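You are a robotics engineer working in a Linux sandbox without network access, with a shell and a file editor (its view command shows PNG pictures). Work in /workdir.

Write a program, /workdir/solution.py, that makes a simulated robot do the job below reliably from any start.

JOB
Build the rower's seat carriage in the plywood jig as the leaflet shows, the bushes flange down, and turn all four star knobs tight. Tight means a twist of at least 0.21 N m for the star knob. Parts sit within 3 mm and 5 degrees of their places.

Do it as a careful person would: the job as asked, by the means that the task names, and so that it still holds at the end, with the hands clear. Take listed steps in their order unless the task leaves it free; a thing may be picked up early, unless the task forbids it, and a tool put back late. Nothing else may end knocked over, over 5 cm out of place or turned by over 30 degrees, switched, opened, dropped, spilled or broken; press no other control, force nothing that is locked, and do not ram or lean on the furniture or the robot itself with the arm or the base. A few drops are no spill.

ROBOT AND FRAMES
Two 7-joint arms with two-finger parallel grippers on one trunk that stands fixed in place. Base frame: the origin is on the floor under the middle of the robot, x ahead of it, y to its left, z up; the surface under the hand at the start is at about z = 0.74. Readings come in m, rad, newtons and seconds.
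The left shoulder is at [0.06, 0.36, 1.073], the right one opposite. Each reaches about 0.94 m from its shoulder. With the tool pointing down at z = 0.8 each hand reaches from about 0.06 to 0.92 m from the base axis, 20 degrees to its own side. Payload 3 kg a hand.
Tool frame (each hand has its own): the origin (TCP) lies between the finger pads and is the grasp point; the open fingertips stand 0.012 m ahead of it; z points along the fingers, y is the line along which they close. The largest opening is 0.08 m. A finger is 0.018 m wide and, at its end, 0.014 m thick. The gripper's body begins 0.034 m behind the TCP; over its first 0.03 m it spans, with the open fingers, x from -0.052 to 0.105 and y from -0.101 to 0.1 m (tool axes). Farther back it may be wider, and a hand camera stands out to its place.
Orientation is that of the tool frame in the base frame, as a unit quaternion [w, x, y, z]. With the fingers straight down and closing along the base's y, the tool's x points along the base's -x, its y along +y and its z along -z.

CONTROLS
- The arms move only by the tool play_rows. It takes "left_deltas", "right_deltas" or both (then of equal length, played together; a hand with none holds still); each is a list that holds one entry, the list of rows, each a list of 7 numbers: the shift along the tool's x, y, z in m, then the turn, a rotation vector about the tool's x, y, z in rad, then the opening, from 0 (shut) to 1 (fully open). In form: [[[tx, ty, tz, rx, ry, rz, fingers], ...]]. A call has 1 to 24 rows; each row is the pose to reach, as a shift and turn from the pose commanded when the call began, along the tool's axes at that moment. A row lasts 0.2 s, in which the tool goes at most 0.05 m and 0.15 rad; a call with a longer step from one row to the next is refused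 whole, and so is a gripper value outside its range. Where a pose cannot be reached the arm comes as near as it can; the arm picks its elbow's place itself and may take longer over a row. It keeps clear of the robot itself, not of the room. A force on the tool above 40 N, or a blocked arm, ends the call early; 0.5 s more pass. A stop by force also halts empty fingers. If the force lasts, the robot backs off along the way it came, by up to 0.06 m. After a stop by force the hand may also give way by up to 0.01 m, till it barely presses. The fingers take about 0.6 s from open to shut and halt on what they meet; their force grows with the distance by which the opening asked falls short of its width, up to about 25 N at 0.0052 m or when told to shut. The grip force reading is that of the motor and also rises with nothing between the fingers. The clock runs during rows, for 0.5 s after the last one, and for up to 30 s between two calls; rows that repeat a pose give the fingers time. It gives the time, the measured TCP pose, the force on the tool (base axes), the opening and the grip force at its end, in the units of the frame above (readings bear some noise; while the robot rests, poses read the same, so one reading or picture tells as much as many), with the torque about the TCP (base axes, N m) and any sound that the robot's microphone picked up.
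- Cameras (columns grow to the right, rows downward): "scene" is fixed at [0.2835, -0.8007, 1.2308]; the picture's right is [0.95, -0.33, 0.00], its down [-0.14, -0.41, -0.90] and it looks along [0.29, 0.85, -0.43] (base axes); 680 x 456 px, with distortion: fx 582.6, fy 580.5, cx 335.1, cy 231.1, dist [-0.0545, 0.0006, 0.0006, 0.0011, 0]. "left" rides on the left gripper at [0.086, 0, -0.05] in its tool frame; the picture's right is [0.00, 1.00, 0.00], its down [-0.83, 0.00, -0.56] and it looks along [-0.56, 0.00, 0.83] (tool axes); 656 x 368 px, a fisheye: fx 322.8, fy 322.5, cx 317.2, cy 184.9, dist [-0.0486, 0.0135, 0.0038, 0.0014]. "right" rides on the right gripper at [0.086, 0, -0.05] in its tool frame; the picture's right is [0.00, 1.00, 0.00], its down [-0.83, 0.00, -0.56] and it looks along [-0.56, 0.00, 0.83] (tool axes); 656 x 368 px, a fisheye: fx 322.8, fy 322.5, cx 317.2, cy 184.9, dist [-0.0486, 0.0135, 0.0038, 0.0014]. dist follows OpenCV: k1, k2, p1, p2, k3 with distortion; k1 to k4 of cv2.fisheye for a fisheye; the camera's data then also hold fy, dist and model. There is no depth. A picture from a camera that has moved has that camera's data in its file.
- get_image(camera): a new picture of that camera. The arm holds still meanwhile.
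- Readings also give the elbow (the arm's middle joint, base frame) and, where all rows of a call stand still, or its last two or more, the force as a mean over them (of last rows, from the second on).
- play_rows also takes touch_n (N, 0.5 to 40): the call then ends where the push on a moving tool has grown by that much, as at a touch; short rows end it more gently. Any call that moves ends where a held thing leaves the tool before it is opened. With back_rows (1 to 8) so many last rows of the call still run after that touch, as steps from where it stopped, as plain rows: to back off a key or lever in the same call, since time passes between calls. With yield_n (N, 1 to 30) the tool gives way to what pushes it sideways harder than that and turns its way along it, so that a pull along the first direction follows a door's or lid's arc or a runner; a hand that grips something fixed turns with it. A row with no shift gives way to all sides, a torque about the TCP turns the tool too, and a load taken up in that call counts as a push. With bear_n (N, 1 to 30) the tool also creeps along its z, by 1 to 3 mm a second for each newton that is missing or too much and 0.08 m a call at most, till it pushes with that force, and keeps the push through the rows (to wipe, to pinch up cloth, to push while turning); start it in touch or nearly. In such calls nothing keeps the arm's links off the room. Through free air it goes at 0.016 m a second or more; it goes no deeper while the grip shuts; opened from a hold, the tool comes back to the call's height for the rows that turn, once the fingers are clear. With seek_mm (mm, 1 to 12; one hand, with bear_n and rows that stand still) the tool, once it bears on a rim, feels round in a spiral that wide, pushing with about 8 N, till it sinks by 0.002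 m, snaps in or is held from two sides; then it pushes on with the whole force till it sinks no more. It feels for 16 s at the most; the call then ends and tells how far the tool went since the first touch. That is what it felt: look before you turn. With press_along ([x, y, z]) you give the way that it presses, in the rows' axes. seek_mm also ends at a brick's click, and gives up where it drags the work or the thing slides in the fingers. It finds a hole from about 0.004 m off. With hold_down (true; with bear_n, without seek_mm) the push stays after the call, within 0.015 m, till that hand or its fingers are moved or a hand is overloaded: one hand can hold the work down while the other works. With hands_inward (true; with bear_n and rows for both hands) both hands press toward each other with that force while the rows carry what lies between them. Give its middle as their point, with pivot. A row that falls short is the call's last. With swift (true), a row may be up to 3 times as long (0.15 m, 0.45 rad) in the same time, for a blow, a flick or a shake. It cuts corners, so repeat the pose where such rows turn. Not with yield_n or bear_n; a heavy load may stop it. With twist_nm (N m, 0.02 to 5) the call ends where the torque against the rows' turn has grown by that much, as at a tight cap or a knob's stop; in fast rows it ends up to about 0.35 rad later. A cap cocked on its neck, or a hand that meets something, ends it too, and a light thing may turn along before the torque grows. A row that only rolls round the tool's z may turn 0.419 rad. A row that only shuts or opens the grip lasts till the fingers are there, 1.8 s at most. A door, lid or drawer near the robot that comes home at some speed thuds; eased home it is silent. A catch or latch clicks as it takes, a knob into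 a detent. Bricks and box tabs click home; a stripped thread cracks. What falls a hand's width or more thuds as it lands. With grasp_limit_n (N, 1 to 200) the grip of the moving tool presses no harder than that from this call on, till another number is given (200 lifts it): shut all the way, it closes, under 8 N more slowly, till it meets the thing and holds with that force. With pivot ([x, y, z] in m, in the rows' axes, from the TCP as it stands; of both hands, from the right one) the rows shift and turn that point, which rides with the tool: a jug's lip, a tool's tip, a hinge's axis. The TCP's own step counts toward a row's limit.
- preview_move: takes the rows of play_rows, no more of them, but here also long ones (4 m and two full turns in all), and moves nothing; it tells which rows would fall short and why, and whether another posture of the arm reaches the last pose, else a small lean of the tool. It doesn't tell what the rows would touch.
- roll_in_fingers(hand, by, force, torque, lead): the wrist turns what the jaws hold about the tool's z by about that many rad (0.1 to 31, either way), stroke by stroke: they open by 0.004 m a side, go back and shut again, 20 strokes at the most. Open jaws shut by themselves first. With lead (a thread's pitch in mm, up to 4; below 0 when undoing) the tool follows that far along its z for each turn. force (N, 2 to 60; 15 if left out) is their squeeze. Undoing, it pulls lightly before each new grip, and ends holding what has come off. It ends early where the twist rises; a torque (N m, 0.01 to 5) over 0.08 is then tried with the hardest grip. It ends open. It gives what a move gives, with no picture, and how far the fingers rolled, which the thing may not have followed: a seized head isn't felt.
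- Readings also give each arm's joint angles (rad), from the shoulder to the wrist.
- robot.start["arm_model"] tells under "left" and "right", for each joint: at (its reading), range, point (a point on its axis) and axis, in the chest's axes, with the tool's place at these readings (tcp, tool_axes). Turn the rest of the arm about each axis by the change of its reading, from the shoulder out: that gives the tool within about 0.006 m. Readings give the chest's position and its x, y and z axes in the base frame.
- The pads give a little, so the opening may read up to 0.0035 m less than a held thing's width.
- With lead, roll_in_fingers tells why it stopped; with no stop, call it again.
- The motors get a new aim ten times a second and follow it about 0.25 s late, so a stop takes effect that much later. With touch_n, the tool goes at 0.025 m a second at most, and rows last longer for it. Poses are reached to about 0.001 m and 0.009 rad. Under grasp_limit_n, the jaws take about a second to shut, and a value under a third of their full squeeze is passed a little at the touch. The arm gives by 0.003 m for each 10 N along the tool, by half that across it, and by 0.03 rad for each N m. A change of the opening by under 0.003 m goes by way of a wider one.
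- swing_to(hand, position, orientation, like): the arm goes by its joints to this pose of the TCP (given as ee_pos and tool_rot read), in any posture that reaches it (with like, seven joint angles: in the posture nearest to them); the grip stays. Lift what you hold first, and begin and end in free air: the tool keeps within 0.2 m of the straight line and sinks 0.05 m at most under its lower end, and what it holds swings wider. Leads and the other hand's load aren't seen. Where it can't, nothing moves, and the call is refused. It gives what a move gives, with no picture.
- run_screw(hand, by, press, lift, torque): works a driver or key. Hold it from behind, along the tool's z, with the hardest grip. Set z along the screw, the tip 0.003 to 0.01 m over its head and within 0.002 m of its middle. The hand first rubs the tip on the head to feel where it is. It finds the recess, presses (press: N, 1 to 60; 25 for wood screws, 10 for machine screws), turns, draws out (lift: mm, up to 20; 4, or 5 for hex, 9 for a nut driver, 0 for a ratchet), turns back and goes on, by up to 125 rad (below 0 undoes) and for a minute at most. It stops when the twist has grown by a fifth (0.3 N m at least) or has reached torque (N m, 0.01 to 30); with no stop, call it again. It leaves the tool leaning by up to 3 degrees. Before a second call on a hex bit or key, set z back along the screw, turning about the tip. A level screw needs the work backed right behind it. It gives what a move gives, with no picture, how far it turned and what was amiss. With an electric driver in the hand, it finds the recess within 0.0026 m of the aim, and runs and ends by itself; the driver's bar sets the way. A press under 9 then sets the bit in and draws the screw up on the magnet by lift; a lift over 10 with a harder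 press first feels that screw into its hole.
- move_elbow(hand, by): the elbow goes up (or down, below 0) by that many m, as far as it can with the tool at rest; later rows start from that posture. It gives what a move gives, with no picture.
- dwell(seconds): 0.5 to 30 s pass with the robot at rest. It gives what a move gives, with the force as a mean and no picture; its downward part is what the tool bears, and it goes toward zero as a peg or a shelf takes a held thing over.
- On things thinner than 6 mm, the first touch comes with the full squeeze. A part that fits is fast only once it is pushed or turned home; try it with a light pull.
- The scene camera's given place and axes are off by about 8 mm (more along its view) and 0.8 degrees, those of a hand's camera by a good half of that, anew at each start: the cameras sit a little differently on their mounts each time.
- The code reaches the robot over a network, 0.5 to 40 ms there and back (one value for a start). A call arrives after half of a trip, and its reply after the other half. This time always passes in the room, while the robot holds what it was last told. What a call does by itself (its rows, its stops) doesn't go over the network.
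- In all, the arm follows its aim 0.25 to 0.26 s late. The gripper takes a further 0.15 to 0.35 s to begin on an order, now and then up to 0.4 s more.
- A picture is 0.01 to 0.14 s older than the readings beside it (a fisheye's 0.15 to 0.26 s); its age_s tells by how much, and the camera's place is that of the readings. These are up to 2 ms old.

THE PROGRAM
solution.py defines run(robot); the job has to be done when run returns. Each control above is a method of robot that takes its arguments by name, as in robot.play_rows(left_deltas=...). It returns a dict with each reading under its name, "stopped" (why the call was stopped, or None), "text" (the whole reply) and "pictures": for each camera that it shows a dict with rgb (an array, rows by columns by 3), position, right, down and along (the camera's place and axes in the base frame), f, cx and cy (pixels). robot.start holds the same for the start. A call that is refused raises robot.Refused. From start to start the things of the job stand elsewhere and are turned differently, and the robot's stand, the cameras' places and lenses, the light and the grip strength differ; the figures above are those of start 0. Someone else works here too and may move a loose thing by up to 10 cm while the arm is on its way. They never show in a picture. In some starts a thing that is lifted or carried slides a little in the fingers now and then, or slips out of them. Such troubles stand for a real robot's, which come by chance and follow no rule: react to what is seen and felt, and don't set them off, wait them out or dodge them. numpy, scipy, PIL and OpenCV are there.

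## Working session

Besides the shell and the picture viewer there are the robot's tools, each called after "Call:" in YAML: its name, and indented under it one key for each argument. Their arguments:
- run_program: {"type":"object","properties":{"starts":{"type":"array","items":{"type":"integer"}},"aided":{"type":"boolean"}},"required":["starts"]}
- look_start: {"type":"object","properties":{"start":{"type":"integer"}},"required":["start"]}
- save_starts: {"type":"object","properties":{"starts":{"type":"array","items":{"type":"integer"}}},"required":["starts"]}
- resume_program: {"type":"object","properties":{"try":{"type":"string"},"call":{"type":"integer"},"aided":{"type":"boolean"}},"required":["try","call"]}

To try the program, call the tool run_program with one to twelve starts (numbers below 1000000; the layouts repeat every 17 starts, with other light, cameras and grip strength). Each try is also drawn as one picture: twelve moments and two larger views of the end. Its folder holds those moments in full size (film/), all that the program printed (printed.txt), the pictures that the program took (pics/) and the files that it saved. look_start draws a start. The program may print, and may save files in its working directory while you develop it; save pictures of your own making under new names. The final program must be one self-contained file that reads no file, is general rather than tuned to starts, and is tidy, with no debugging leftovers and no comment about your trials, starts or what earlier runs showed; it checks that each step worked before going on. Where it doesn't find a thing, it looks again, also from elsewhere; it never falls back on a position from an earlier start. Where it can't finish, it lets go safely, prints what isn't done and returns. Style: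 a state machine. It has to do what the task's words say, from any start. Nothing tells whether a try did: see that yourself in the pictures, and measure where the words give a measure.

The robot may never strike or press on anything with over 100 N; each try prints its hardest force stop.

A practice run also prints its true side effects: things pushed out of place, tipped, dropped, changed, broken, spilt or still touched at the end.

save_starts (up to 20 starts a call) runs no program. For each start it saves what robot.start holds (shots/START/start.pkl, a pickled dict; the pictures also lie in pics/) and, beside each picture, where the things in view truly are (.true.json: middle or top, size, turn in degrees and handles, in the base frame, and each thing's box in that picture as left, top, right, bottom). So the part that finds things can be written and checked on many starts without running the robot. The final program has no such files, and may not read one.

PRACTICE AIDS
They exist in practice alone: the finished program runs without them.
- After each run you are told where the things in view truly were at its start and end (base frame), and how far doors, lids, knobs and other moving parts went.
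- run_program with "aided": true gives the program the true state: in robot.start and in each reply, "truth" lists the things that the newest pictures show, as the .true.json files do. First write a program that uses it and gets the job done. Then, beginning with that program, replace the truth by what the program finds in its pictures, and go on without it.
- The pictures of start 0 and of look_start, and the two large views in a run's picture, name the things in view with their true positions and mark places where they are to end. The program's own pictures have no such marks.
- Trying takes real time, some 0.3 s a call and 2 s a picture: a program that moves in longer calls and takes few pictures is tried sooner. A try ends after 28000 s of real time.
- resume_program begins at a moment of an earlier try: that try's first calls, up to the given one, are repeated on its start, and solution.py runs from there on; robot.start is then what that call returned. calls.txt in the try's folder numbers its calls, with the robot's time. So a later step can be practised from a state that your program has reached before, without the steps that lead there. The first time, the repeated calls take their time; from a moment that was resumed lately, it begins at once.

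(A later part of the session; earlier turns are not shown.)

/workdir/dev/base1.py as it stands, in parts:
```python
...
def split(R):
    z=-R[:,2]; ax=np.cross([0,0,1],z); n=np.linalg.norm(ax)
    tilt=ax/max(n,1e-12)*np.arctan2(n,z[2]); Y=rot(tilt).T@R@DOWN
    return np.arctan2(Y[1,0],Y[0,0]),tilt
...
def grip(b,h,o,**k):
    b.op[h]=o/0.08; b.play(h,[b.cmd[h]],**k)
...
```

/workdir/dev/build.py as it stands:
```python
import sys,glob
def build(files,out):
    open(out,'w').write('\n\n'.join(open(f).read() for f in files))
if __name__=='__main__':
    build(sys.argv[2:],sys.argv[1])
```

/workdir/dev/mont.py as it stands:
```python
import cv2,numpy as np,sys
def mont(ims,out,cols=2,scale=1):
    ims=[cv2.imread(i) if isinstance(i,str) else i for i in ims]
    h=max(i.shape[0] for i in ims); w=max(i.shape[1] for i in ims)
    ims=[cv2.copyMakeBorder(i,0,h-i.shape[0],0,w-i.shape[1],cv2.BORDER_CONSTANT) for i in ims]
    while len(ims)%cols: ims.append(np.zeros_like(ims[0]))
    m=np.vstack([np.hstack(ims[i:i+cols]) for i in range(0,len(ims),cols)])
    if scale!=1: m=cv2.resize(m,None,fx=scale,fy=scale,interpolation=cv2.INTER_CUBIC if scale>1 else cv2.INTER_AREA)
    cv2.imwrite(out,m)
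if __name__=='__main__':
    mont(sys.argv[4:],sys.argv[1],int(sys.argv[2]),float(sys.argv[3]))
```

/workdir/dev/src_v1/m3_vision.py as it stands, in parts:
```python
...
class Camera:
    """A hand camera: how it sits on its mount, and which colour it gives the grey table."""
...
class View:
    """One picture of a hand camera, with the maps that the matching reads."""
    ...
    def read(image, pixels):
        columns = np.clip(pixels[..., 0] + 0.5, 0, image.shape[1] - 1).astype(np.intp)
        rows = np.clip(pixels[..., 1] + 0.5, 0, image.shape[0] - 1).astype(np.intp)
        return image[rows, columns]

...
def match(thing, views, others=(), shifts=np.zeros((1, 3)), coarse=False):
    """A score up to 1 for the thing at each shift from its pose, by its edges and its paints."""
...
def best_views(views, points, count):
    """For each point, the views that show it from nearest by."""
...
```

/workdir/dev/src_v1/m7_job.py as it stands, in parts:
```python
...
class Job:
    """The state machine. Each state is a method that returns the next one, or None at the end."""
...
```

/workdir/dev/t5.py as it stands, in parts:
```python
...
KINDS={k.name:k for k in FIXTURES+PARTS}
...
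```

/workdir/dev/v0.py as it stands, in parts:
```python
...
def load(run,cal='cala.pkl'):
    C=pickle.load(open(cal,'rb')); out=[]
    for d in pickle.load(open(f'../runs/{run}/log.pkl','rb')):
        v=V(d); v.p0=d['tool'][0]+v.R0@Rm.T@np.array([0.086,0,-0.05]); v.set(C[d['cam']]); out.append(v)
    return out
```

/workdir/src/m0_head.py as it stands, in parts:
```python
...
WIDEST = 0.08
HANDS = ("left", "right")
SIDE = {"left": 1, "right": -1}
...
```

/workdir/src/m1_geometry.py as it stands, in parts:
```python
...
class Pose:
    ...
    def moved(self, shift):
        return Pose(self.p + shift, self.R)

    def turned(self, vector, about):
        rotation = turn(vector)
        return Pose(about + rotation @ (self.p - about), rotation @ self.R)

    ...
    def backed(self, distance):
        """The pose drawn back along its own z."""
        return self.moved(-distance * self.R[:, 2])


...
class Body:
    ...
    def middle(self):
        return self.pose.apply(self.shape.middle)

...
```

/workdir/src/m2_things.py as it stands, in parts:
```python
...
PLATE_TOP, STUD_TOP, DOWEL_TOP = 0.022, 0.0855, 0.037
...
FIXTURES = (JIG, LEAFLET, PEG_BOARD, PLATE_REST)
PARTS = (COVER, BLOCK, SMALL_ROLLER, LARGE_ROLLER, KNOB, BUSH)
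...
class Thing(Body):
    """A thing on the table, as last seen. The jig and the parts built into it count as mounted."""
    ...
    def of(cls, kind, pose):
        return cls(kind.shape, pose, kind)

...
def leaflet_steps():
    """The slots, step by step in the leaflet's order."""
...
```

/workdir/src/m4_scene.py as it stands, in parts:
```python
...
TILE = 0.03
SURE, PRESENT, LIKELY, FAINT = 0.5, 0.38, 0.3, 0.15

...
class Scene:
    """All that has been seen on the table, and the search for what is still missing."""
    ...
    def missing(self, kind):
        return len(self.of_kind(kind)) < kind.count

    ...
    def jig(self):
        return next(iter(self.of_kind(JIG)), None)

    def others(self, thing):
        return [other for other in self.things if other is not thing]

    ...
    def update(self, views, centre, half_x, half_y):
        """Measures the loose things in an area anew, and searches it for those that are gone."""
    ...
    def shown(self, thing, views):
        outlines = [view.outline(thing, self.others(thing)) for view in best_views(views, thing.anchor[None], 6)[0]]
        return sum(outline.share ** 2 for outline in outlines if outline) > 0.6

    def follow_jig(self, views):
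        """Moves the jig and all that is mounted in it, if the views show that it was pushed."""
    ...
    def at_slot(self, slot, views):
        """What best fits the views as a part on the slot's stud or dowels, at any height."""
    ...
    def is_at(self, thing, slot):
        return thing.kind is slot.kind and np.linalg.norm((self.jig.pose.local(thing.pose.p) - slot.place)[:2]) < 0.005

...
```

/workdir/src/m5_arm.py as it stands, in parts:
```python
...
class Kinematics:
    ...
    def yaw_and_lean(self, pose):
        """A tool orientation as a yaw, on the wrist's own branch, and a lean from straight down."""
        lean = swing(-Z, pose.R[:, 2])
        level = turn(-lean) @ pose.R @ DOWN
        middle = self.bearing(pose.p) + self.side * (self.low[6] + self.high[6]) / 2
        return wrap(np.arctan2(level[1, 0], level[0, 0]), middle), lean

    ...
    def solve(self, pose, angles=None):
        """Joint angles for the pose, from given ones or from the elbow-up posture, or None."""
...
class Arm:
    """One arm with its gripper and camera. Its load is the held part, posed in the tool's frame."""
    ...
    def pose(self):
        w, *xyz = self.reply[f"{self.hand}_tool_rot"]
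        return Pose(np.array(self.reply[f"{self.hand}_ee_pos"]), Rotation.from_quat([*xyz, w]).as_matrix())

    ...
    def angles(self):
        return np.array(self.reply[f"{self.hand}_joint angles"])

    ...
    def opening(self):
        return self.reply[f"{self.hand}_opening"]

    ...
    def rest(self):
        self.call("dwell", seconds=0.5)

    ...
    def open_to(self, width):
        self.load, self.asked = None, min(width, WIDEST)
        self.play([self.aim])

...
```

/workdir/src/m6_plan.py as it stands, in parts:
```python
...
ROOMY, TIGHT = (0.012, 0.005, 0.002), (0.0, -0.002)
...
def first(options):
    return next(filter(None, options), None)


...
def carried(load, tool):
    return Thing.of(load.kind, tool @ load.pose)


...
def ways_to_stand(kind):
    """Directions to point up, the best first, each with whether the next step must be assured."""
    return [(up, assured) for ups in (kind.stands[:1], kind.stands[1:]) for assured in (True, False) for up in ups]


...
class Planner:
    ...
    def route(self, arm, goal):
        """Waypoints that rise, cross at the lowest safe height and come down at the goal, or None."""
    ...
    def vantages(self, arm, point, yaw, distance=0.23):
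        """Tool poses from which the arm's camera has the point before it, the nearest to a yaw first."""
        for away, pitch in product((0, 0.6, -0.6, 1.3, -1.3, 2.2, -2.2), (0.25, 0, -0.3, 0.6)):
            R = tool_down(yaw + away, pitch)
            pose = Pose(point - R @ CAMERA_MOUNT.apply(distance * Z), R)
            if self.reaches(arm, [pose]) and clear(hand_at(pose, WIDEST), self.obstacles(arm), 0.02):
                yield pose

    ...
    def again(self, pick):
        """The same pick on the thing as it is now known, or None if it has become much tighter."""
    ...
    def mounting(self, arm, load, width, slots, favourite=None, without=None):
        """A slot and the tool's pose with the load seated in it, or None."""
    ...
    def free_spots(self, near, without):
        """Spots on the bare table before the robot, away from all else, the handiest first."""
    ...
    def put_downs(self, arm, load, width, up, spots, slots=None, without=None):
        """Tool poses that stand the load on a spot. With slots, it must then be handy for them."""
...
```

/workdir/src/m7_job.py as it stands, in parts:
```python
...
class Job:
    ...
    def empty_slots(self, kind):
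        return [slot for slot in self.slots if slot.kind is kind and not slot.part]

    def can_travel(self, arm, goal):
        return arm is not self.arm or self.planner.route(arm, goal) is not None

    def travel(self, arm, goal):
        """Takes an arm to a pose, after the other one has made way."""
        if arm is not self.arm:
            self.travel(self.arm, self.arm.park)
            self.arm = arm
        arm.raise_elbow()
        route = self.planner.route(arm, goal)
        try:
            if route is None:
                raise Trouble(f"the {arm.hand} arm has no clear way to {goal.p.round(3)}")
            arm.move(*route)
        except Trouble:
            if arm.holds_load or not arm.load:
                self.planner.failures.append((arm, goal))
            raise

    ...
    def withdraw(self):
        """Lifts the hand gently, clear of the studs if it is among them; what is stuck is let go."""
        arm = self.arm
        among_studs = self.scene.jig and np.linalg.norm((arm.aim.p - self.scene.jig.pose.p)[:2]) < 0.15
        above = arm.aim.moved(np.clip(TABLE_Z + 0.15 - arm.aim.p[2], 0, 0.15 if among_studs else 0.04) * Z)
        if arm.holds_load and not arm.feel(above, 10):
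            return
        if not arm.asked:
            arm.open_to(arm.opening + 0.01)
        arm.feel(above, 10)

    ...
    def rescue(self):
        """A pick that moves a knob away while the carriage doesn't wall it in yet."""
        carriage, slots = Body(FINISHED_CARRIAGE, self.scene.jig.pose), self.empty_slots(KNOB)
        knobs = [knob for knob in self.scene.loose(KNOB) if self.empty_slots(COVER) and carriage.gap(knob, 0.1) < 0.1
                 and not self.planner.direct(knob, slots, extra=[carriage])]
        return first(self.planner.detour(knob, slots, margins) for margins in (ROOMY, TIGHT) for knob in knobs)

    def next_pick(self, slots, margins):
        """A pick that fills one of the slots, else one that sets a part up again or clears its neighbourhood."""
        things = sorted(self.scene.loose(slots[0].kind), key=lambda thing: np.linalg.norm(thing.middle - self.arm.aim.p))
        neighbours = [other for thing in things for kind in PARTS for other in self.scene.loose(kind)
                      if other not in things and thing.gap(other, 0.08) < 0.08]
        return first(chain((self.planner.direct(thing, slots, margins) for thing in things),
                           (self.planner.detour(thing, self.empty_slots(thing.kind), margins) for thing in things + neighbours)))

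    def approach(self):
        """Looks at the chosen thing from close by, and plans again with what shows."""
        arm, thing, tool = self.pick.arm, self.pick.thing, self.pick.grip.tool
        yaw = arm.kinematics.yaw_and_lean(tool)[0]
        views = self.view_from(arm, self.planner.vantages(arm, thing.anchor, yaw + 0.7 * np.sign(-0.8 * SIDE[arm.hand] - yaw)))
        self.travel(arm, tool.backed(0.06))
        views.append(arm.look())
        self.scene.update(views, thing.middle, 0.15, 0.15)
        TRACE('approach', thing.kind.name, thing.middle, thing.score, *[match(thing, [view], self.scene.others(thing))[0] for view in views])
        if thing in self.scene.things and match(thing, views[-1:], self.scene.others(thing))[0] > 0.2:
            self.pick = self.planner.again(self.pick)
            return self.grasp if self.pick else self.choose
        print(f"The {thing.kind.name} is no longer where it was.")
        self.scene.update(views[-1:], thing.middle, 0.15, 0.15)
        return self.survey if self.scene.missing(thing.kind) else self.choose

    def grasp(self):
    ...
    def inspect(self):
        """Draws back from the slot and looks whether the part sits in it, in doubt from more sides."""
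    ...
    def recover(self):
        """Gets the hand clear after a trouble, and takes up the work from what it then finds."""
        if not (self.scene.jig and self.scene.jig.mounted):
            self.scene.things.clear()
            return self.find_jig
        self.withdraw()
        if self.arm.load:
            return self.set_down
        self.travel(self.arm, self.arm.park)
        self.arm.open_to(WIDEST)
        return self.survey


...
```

```bash
cd /workdir; python3 - <<'E'
def sub(path, old, new, count=1):
    s=open(path).read()
    assert s.count(old)>=1, (path, old)
    open(path,'w').write(s.replace(old,new,count))
p='src/m7_job.py'
sub(p,'''        self.travel(self.arm, self.arm.park)
        self.arm.open_to(WIDEST)
        return self.survey''','''        self.arm.open_to(WIDEST)
        return self.survey''')
sub(p,'0.15 if among_studs else 0.04','0.15 if among_studs else 0.06')
sub(p,'''        if thing in self.scene.things and match(thing, views[-1:], self.scene.others(thing))[0] > 0.2:
            self.pick = self.planner.again(self.pick)
            return self.grasp if self.pick else self.choose
        print(f"The {thing.kind.name} is no longer where it was.")
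        self.scene.update(views[-1:], thing.middle, 0.15, 0.15)
        return self.survey if self.scene.missing(thing.kind) else self.choose
''','''        if self.scene.shown(thing, views[-1:]) and match(thing, views[-1:], self.scene.others(thing))[0] < 0.2:
            self.scene.update(views[-1:], thing.middle, 0.15, 0.15)
        if thing not in self.scene.things:
            print(f"The {thing.kind.name} is no longer where it was.")
            return self.survey if self.scene.missing(thing.kind) else self.choose
        self.pick = self.planner.again(self.pick)
        return self.grasp if self.pick else self.choose
''')
E
cd dev; cat > t11.py <<'E'
from t5 import *
def views_of(L):
    cams={h:Camera() for h in HANDS}; vs=[]
    for d in L:
        v=View(d,cams[d['cam']],np.array(d['tool'][0]),d['opening']) ; vs.append(v)
    for h in HANDS: cams[h].error=Pose(*[d for d in L if d['cam']==h][-1]['err'])
    return vs
def scene_of(d):
    sc=Scene(); sc.things=[Thing(KINDS[k].shape,Pose(p,R),KINDS[k],s,m) for k,p,R,m,s in d['things']]; return sc
if __name__=='__main__':
  for run,n in (('011_start13',146),('012_start16',110),('012_start2',110),('012_start5',121)):
    L=pickle.load(open(f'/workdir/runs/{run}/log.pkl','rb'))[:n]; vs=views_of(L); out={}
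    groups=[]; i=0
    while i<len(L):
        j=i+1
        if L[i]['name']=='survey':
            while j<len(L) and L[j]['name']=='survey': j+=1
            groups.append(('survey',j-1,vs[i:j]))
        elif L[i]['name']=='inspect' and i+1<len(L): groups.append(('single',i+1,vs[i:j]))
        i=j
    for tag,i,g in groups:
        sc=scene_of(L[i]); slots=leaflet_steps()
        for s in slots: s.part=first(t for t in sc.things if t.mounted and sc.is_at(t,s)); s.tight=True
        und=[s for s in slots if not s.done]
        if tag=='survey': g=best_views(g,sc.jig.pose.p[None],6)[0]; sc.jig.mounted=True; sc.follow_jig(g)
        for s in slots:
            if und and s.kind is und[0].kind:
                out.setdefault((tag,s.kind.name,s.done),[]).append(round(float(sc.at_slot(s,g).score),2))
    print(run)
    for k,v in out.items(): print('  ',k,v)
    del L,vs,groups
E
timeout 550 python3 t11.py
```

```text
follow jig [-0.0587 -0.2086 -0.0004] 0.2469586469844773 [0.711] [0.7076]
follow jig [-0.8466  0.2496  0.0004] 1.7239820685709546 [0.6632] [0.6894]
011_start13
   ('survey', 'bush', False) [0.13, 0.12, 0.21, 0.18]
   ('single', 'bush', True) [0.64, 0.66, 0.62, 0.64, 0.66, 0.0]
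   ('single', 'bush', False) [-0.04, 0.06, -0.03, -0.12, -0.04, 0.21]
   ('single', 'large roller', False) [0.09, 0.1, 0.12]
   ('single', 'large roller', True) [0.71]
   ('single', 'small roller', False) [0.09, 0.24, 0.14]
   ('single', 'small roller', True) [0.85]
   ('single', 'seat block', False) [0.01]
   ('single', 'cover plate', False) [0.07]
   ('single', 'star knob', False) [0.03, 0.04, 0.02, 0.07, 0.0, 0.03, 0.0, 0.0, 0.02, 0.02]
   ('survey', 'star knob', False) [0.02, 0.03, 0.03, 0.01]
   ('single', 'star knob', True) [0.82, 0.76, 0.75, 0.0, 0.82, 0.0]
follow jig [ 0.0144 -0.43    0.0003] 0.4699518620002651 [0.6977] [0.6909]
012_start16
   ('survey', 'bush', False) [0.14, 0.16, 0.24, 0.18]
   ('single', 'bush', True) [0.68, 0.67, 0.64, 0.55, 0.66, 0.62]
   ('single', 'bush', False) [-0.01, 0.11, -0.06, -0.04, 0.02, 0.13]
   ('single', 'large roller', False) [0.05, 0.02, 0.03]
   ('single', 'large roller', True) [0.88]
   ('single', 'small roller', False) [0.18, 0.01, 0.13]
   ('single', 'small roller', True) [0.83]
   ('single', 'seat block', False) [-0.0]
follow jig [ 0.1388 -0.1471 -0.0003] 0.2737032358204645 [0.7016] [0.6997]
012_start2
   ('survey', 'bush', False) [0.13, 0.17, 0.21, 0.2]
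   ('single', 'bush', True) [0.65, 0.6, 0.66, 0.57, 0.72, 0.0]
   ('single', 'bush', False) [-0.01, 0.1, -0.04, -0.1, 0.0, 0.19]
   ('single', 'large roller', False) [-0.05, 0.02, 0.03]
   ('single', 'large roller', True) [0.9]
   ('single', 'small roller', False) [0.31, 0.0, 0.17]
   ('single', 'small roller', True) [0.82]
   ('single', 'seat block', False) [0.01]
follow jig [-0.0933 -0.1403 -0.0002] 0.3972763193371079 [0.7096] [0.7062]
follow jig [-0.2398 -0.149   0.0002] 0.35934290481594056 [0.715] [0.7066]
follow jig [-0.0876 -0.2745  0.0001] 0.4783845690759453 [0.7285] [0.7193]
012_start5
   ('survey', 'bush', False) [0.13, 0.22, 0.19, 0.22, 0.22, 0.23]
   ('single', 'bush', True) [0.76, 0.7, 0.61, 0.71, 0.75, 0.0]
   ('single', 'bush', False) [0.0, 0.08, -0.06, -0.04, -0.02, 0.26]
   ('survey', 'bush', True) [0.4, 0.59, 0.58, 0.5, 0.63, 0.66]
```

```bash
cd /workdir; sed -i 's/SURE, PRESENT, LIKELY, FAINT = 0.5, 0.38,/SURE, PRESENT, LIKELY, FAINT = 0.5, 0.36,/' src/m4_scene.py; cat > dev/trace.py <<'E'
import time,pickle,inspect
np.set_printoptions(precision=4,suppress=True,linewidth=200)
_T0=time.time(); _LOG=[]; _STATE={}; _CALLS=[]
_LIMIT=4000
def TRACE(*a):
    def f(x):
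        if isinstance(x,np.ndarray): return str(np.round(x,1 if np.abs(x).max()>3 else 3))
        if isinstance(x,float): return f'{x:.3g}'
        if isinstance(x,tuple): return '('+' '.join(map(f,x))+')'
        return str(x)
    _STATE['out'].write(' '.join([f'[{time.time()-_T0:4.0f} v{len(_LOG)} c{len(_CALLS)}]',*map(f,a)])+'\n'); _STATE['out'].flush()
_print=print
def print(*a):
    TRACE('>>>',*a); _print(*a,flush=True)
class _Robot:
    def __init__(self,r): self.r=r; self.start=r.start; self.Refused=r.Refused
    def __getattr__(self,name):
        def call(**k):
            if time.time()-_T0>_LIMIT: raise SystemExit('watchdog')
            rec=dict(name=name,args=k,stack=[f.function for f in inspect.stack(0)[1:7]]); _CALLS.append(rec)
            r=getattr(self.r,name)(**k)
            rec.update({a:b for a,b in r.items() if a not in('pictures','arm_model','truth')})
            return r
        return call
def _look2(self):
    self.rest()
    r=self.robot.get_image(camera=self.hand); d=dict(r['pictures'][self.hand]); p=self.pose; del d['rgb']
    d.update(name=inspect.stack(0)[1].function,stack=[f.function for f in inspect.stack(0)[1:5]],cam=self.hand,tool=(p.p,p.R),opening=self.opening,truth=r.get('truth'),err=(self.camera.error.p,self.camera.error.R),
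             load=(self.load.kind.name,self.load.pose.p,self.load.pose.R) if self.load else None,q=self.angles,call=len(_CALLS),
             things=[(t.kind.name,t.pose.p,t.pose.R,t.mounted,t.score) for t in _STATE['job'].scene.things])
    _LOG.append(d)
    return View(r['pictures'][self.hand],self.camera,p.p,self.opening)
Arm.look=_look2
def run(robot):
    _STATE['out']=open('trace.txt','w')
    job=_STATE['job']=Job(_Robot(robot))
    try: job.run()
    finally:
        print('end',round(time.time()-_T0),job.arm.reply['clock'],'troubles',job.troubles)
        pickle.dump(_LOG,open('log.pkl','wb')); pickle.dump(_CALLS,open('calls.pkl','wb'))
E
cat > dev/t5.py <<'E'
from util import *
FAILS=[]
class Rb:
    class Refused(Exception): pass
KINDS={k.name:k for k in FIXTURES+PARTS}
def mk(n,noise=0):
    rb=Rb(); rb.start=pickle.load(open(f'/workdir/shots/{n}/start.pkl','rb')); job=Job(rb)
    job.scene.things=[Thing.of(KINDS[k],Pose(p,R)) for k,p,R in pickle.load(open(f'/workdir/dev/scene_{n}.pkl','rb'))]
    job.scene.jig.mounted=True
    rng=np.random.default_rng(noise)
    for t in job.scene.things if noise else ():
        if not t.mounted: t.pose=t.pose.turned(Z*rng.normal()*0.02/(1+t.shape.radius*50),t.middle).moved(rng.normal(size=3)*[0.001,0.001,0])
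    for a in job.arms: tele(a,a.park)
    return job
def tele(a,P):
    a.reply=dict(a.reply); q=a.kinematics.solve(P); a.aim=P
    if q is not None: a.reply[a.hand+'_joint angles']=q
def go(job,a,P,tag,out):
    r=job.planner.route(a,P)
    if r is None: out.append(f'NOROUTE:{tag}'); FAILS.append((a.hand,a.aim,P,list(job.scene.things),a.load,a.angles))
    elif len(r)>3: out.append(f'via:{tag}')
    tele(a,P)
def play(job):
    out=[]
    for it in range(24):
        slots=job.due()
        if not slots: break
        t=time.time(); p=job.rescue(); res=bool(p); p=p or first(job.next_pick(slots,m) for m in (ROOMY,TIGHT))
        if not p: out.append('STUCK '+slots[0].kind.name); break
        a=p.arm
        if a is not job.arm: go(job,job.arm,job.arm.park,'park',out); job.arm=a
        yaw=a.kinematics.yaw_and_lean(p.grip.tool)[0]; v=first(v for v in islice(job.planner.vantages(a,p.thing.anchor,yaw+0.7*np.sign(-0.8*SIDE[a.hand]-yaw)),3) if job.can_travel(a,v))
        if v is None: out.append('novantage')
        else: go(job,a,v,'vantage',out)
        go(job,a,p.grip.tool.backed(0.06),'hover',out)
        if not job.planner.again(p): out.append('AGAINFAIL')
        job.scene.things.remove(p.thing); a.load=p.grip.load; a.reply=dict(a.reply); a.reply[a.hand+'_opening']=p.grip.width; tele(a,p.grip.tool.moved(0.03*Z))
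        k=p.thing.kind; m=k is slots[0].kind and job.planner.mounting(a,a.load,p.grip.width,slots); mg=round(p.margin*1000)
        if m:
            slot,seat=m; go(job,a,seat.moved((STUD_TOP-slot.place[2]+0.022)*Z),'mount',out); th=carried(a.load,seat); th.mounted=slot.tight=True; slot.part=th; a.load=None; job.scene.things.append(th); tele(a,seat.moved((0.87-seat.p[2])*Z))
            out.append(k.name.split()[0][:2]+a.hand[0].upper()+(str(mg) if mg<12 else '')+('' if p.for_mounting else '*'))
        else:
            spots=job.planner.free_spots(a.aim.p,None)
            tools=chain(*(job.planner.put_downs(a,a.load,p.grip.width,up,spots,job.empty_slots(k) if sl else None) for up,sl in ways_to_stand(k)))
            tool=first(tool for tool in islice(tools,8) if job.can_travel(a,tool.moved(0.03*Z)))
            if tool is None: out.append('NOPUT'); break
            go(job,a,tool.moved(0.03*Z),'put',out); th=carried(a.load,tool); a.load=None; job.scene.things.append(th); tele(a,tool.backed(0.05))
            out.append(f"[{'rescue ' if res else ''}{k.name} {a.hand} m{mg} {p.thing.middle[:2].round(2)} tilt {np.degrees(np.arccos(min(1,-p.grip.tool.R[2,2]))):.0f}->{np.degrees(np.arccos(min(1,-tool.R[2,2]))):.0f} at {th.middle[:2].round(2)} up {th.pose.R[2,2]:.1f} {time.time()-t:.0f}s]")
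    go(job,job.arm,job.arm.park,'park',out)
    return out
if __name__=='__main__':
    for n in sys.argv[1:]:
        t=time.time(); out=play(mk(*map(int,n.split(':')))); print(n,f'{time.time()-t:.0f}s',' '.join(out),flush=True)
E
cd dev; (timeout 560 python3 t5.py 5 5:1 5:2 5:3 0 1 2 3 4 6 > o1.txt 2>&1 & timeout 560 python3 t5.py 7 16 8 9 10 11 12 13 15 7:1 16:1 > o2.txt 2>&1; wait); cat o1.txt o2.txt
```

```text
5 8s [rescue star knob left m2 [0.66 0.25] tilt 3->45 at [0.42 0.24] up 1.0 1s] buL buL buL [bush left m5 [0.71 0.24] tilt 3->3 at [ 0.54 -0.2 ] up -0.1 2s] [bush right m5 [ 0.54 -0.2 ] tilt 20->75 at [ 0.46 -0.24] up 1.0 1s] buR laR laL smL smR seL coR stL5 stL stL stL
5:1 8s [rescue star knob left m2 [0.66 0.25] tilt 3->45 at [0.42 0.24] up 1.0 1s] buL buL buL [bush left m5 [0.71 0.23] tilt 3->3 at [ 0.54 -0.2 ] up -0.1 2s] [bush right m5 [ 0.54 -0.2 ] tilt 20->75 at [ 0.46 -0.24] up 1.0 1s] buR laR laL smL smR seL coR stL5 stL stL stL
5:2 9s [rescue star knob left m2 [0.66 0.25] tilt 3->45 at [0.42 0.24] up 1.0 1s] buL buL buL [bush left m5 [0.71 0.24] tilt 3->3 at [ 0.54 -0.2 ] up -0.1 3s] [bush right m5 [ 0.54 -0.2 ] tilt 20->75 at [ 0.46 -0.24] up 1.0 1s] buR laR laL smL smR seL coR stL5 stL stL stL
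5:3 8s [rescue star knob left m2 [0.66 0.25] tilt 3->45 at [0.42 0.24] up 1.0 1s] buL buL buL [bush left m5 [0.71 0.23] tilt 3->3 at [ 0.54 -0.2 ] up -0.1 2s] [bush right m5 [ 0.54 -0.2 ] tilt 20->75 at [ 0.46 -0.24] up 1.0 1s] buR laR laL smL smR seL coR stL5 stL stL stL
0 7s [rescue star knob left m12 [0.67 0.22] tilt 0->0 at [ 0.42 -0.04] up 1.0 1s] buL buL buL buL laR laR smR smR seL coR stR stL stL [star knob left m12 [0.89 0.38] tilt 15->15 at [ 0.46 -0.  ] up 1.0 1s] stR
1 4s buL buL buL buL laL laR smR smL seL coR stL5 stL stL stL*
2 10s [rescue star knob right m5 [ 0.79 -0.01] tilt 7->8 at [0.46 0.04] up 1.0 2s] [rescue star knob left m12 [0.8  0.17] tilt 8->8 at [0.46 0.16] up 1.0 1s] [rescue star knob left m5 [0.7  0.18] tilt 0->0 at [ 0.42 -0.04] up 1.0 2s] buL buL buL buL laR laR smR smR seL [cover plate right m12 [ 0.89 -0.34] tilt 12->15 at [ 0.46 -0.16] up 1.0 1s] coR stL stL stL stR
3 8s buL buL buL buL* laR laR smR smR [seat block right m5 [ 0.8  -0.05] tilt 15->15 at [ 0.46 -0.  ] up 1.0 1s] seR [cover plate right m12 [ 0.86 -0.31] tilt 7->15 at [ 0.46 -0.  ] up 1.0 1s] coR stL stL stL5 stL
4 5s [rescue star knob left m12 [0.77 0.16] tilt 0->0 at [ 0.42 -0.2 ] up 1.0 1s] buL buL buL buL laL laR smR smR seL coR stL stL stR stL
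6 11s [rescue star knob right m5 [ 0.73 -0.1 ] tilt 8->8 at [0.42 0.12] up 1.0 3s] [rescue star knob right m5 [ 0.78 -0.03] tilt 23->23 at [0.5  0.24] up 1.0 2s] buL buR buL buL via:park laR laR smR smR seL coR* stR5 stL stL stL via:park
7 16s [rescue star knob right m5 [ 0.58 -0.04] tilt 15->15 at [ 0.5  -0.12] up 1.0 3s] [rescue star knob left m5 [0.85 0.02] tilt 22->23 at [0.42 0.12] up 1.0 1s] buL buL buL [bush left m12 [0.65 0.4 ] tilt 20->75 at [ 0.42 -0.04] up 1.0 5s] via:park buR laR laR smR smR seR coR stR stL stL [star knob left m2 [0.94 0.35] tilt 45->45 at [ 0.5 -0. ] up 1.0 2s] stR
16 9s buL buL [bush left m12 [0.89 0.21] tilt 15->15 at [ 0.5 -0. ] up 1.0 2s] buR [bush left m12 [0.66 0.41] tilt 6->5 at [0.42 0.28] up -0.1 1s] [bush left m12 [0.42 0.28] tilt 20->75 at [0.46 0.36] up 1.0 1s] buL laR laL* smR smR seL [cover plate right m12 [ 0.8  -0.13] tilt 9->15 at [0.42 0.08] up 1.0 1s] coL stR stL stL stL
8 8s [rescue star knob right m12 [ 0.82 -0.06] tilt 7->8 at [0.5  0.04] up 1.0 1s] buL buL buL buL* laR laL smR smR seL coR stL stL stL [star knob left m12 [0.91 0.5 ] tilt 30->30 at [ 0.5 -0. ] up 1.0 1s] stR
9 8s [rescue star knob left m5 [0.57 0.21] tilt 0->0 at [0.42 0.04] up 1.0 3s] [rescue star knob left m12 [0.74 0.07] tilt 0->0 at [ 0.42 -0.08] up 1.0 1s] buL buL buL buL laR laR smR smR seL coR stL stL5 stR stL
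10 6s [rescue star knob left m12 [0.79 0.08] tilt 0->0 at [0.42 0.08] up 1.0 1s] buL buL buL buL laR laR smR smR seL coR stL stL stL stL*
11 5s [rescue star knob right m12 [ 0.49 -0.04] tilt 0->0 at [ 0.42 -0.04] up 1.0 1s] buL buL buL buL laR laR smR smR seL coR stR stL stL5 stL*
12 10s [rescue star knob right m12 [ 0.73 -0.01] tilt 7->8 at [ 0.58 -0.16] up 1.0 1s] [rescue star knob left m2 [0.73 0.16] tilt 8->8 at [0.42 0.04] up 1.0 4s] buL buL buL buL laR laR smR smR seL [cover plate right m12 [ 0.76 -0.26] tilt 3->8 at [ 0.74 -0.16] up 1.0 1s] coR stL stL5 stR stL
13 5s buL buL buL buL laL laR smR smR seL coR stL stL5 stL stL
15 6s buL buL buL buL laR laR smR smR seL* coR stL5 stL stL [star knob left m12 [0.91 0.27] tilt 38->38 at [ 0.42 -0.  ] up 1.0 1s] stR
7:1 15s [rescue star knob right m5 [ 0.59 -0.04] tilt 15->15 at [ 0.5  -0.12] up 1.0 3s] [rescue star knob left m12 [0.85 0.02] tilt 22->23 at [0.42 0.12] up 1.0 1s] buL buL buL [bush left m12 [0.65 0.4 ] tilt 20->75 at [ 0.42 -0.04] up 1.0 5s] via:park buR laR laR smR smR seR coR stR stL stL [star knob left m5 [0.94 0.35] tilt 45->45 at [ 0.5 -0. ] up 1.0 1s] stR
16:1 9s buL buL [bush left m12 [0.89 0.21] tilt 15->15 at [ 0.5 -0. ] up 1.0 2s] buR [bush left m12 [0.66 0.41] tilt 6->5 at [0.42 0.28] up -0.1 1s] [bush left m12 [0.42 0.28] tilt 20->75 at [0.46 0.36] up 1.0 0s] buL laR laL* smR smR seL [cover plate right m12 [ 0.8  -0.13] tilt 9->15 at [0.42 0.08] up 1.0 1s] coL stR stL stL stL
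```

```bash
cd /workdir; sed -i 's/^_LIMIT=.*/_LIMIT=4500/' dev/trace.py; python3 dev/build.py solution.py src/m*.py dev/trace.py; python3 -c "import ast;ast.parse(open('solution.py').read())"; python3 -m pyflakes solution.py 2>/dev/null | head
```

```text
(no output)
```

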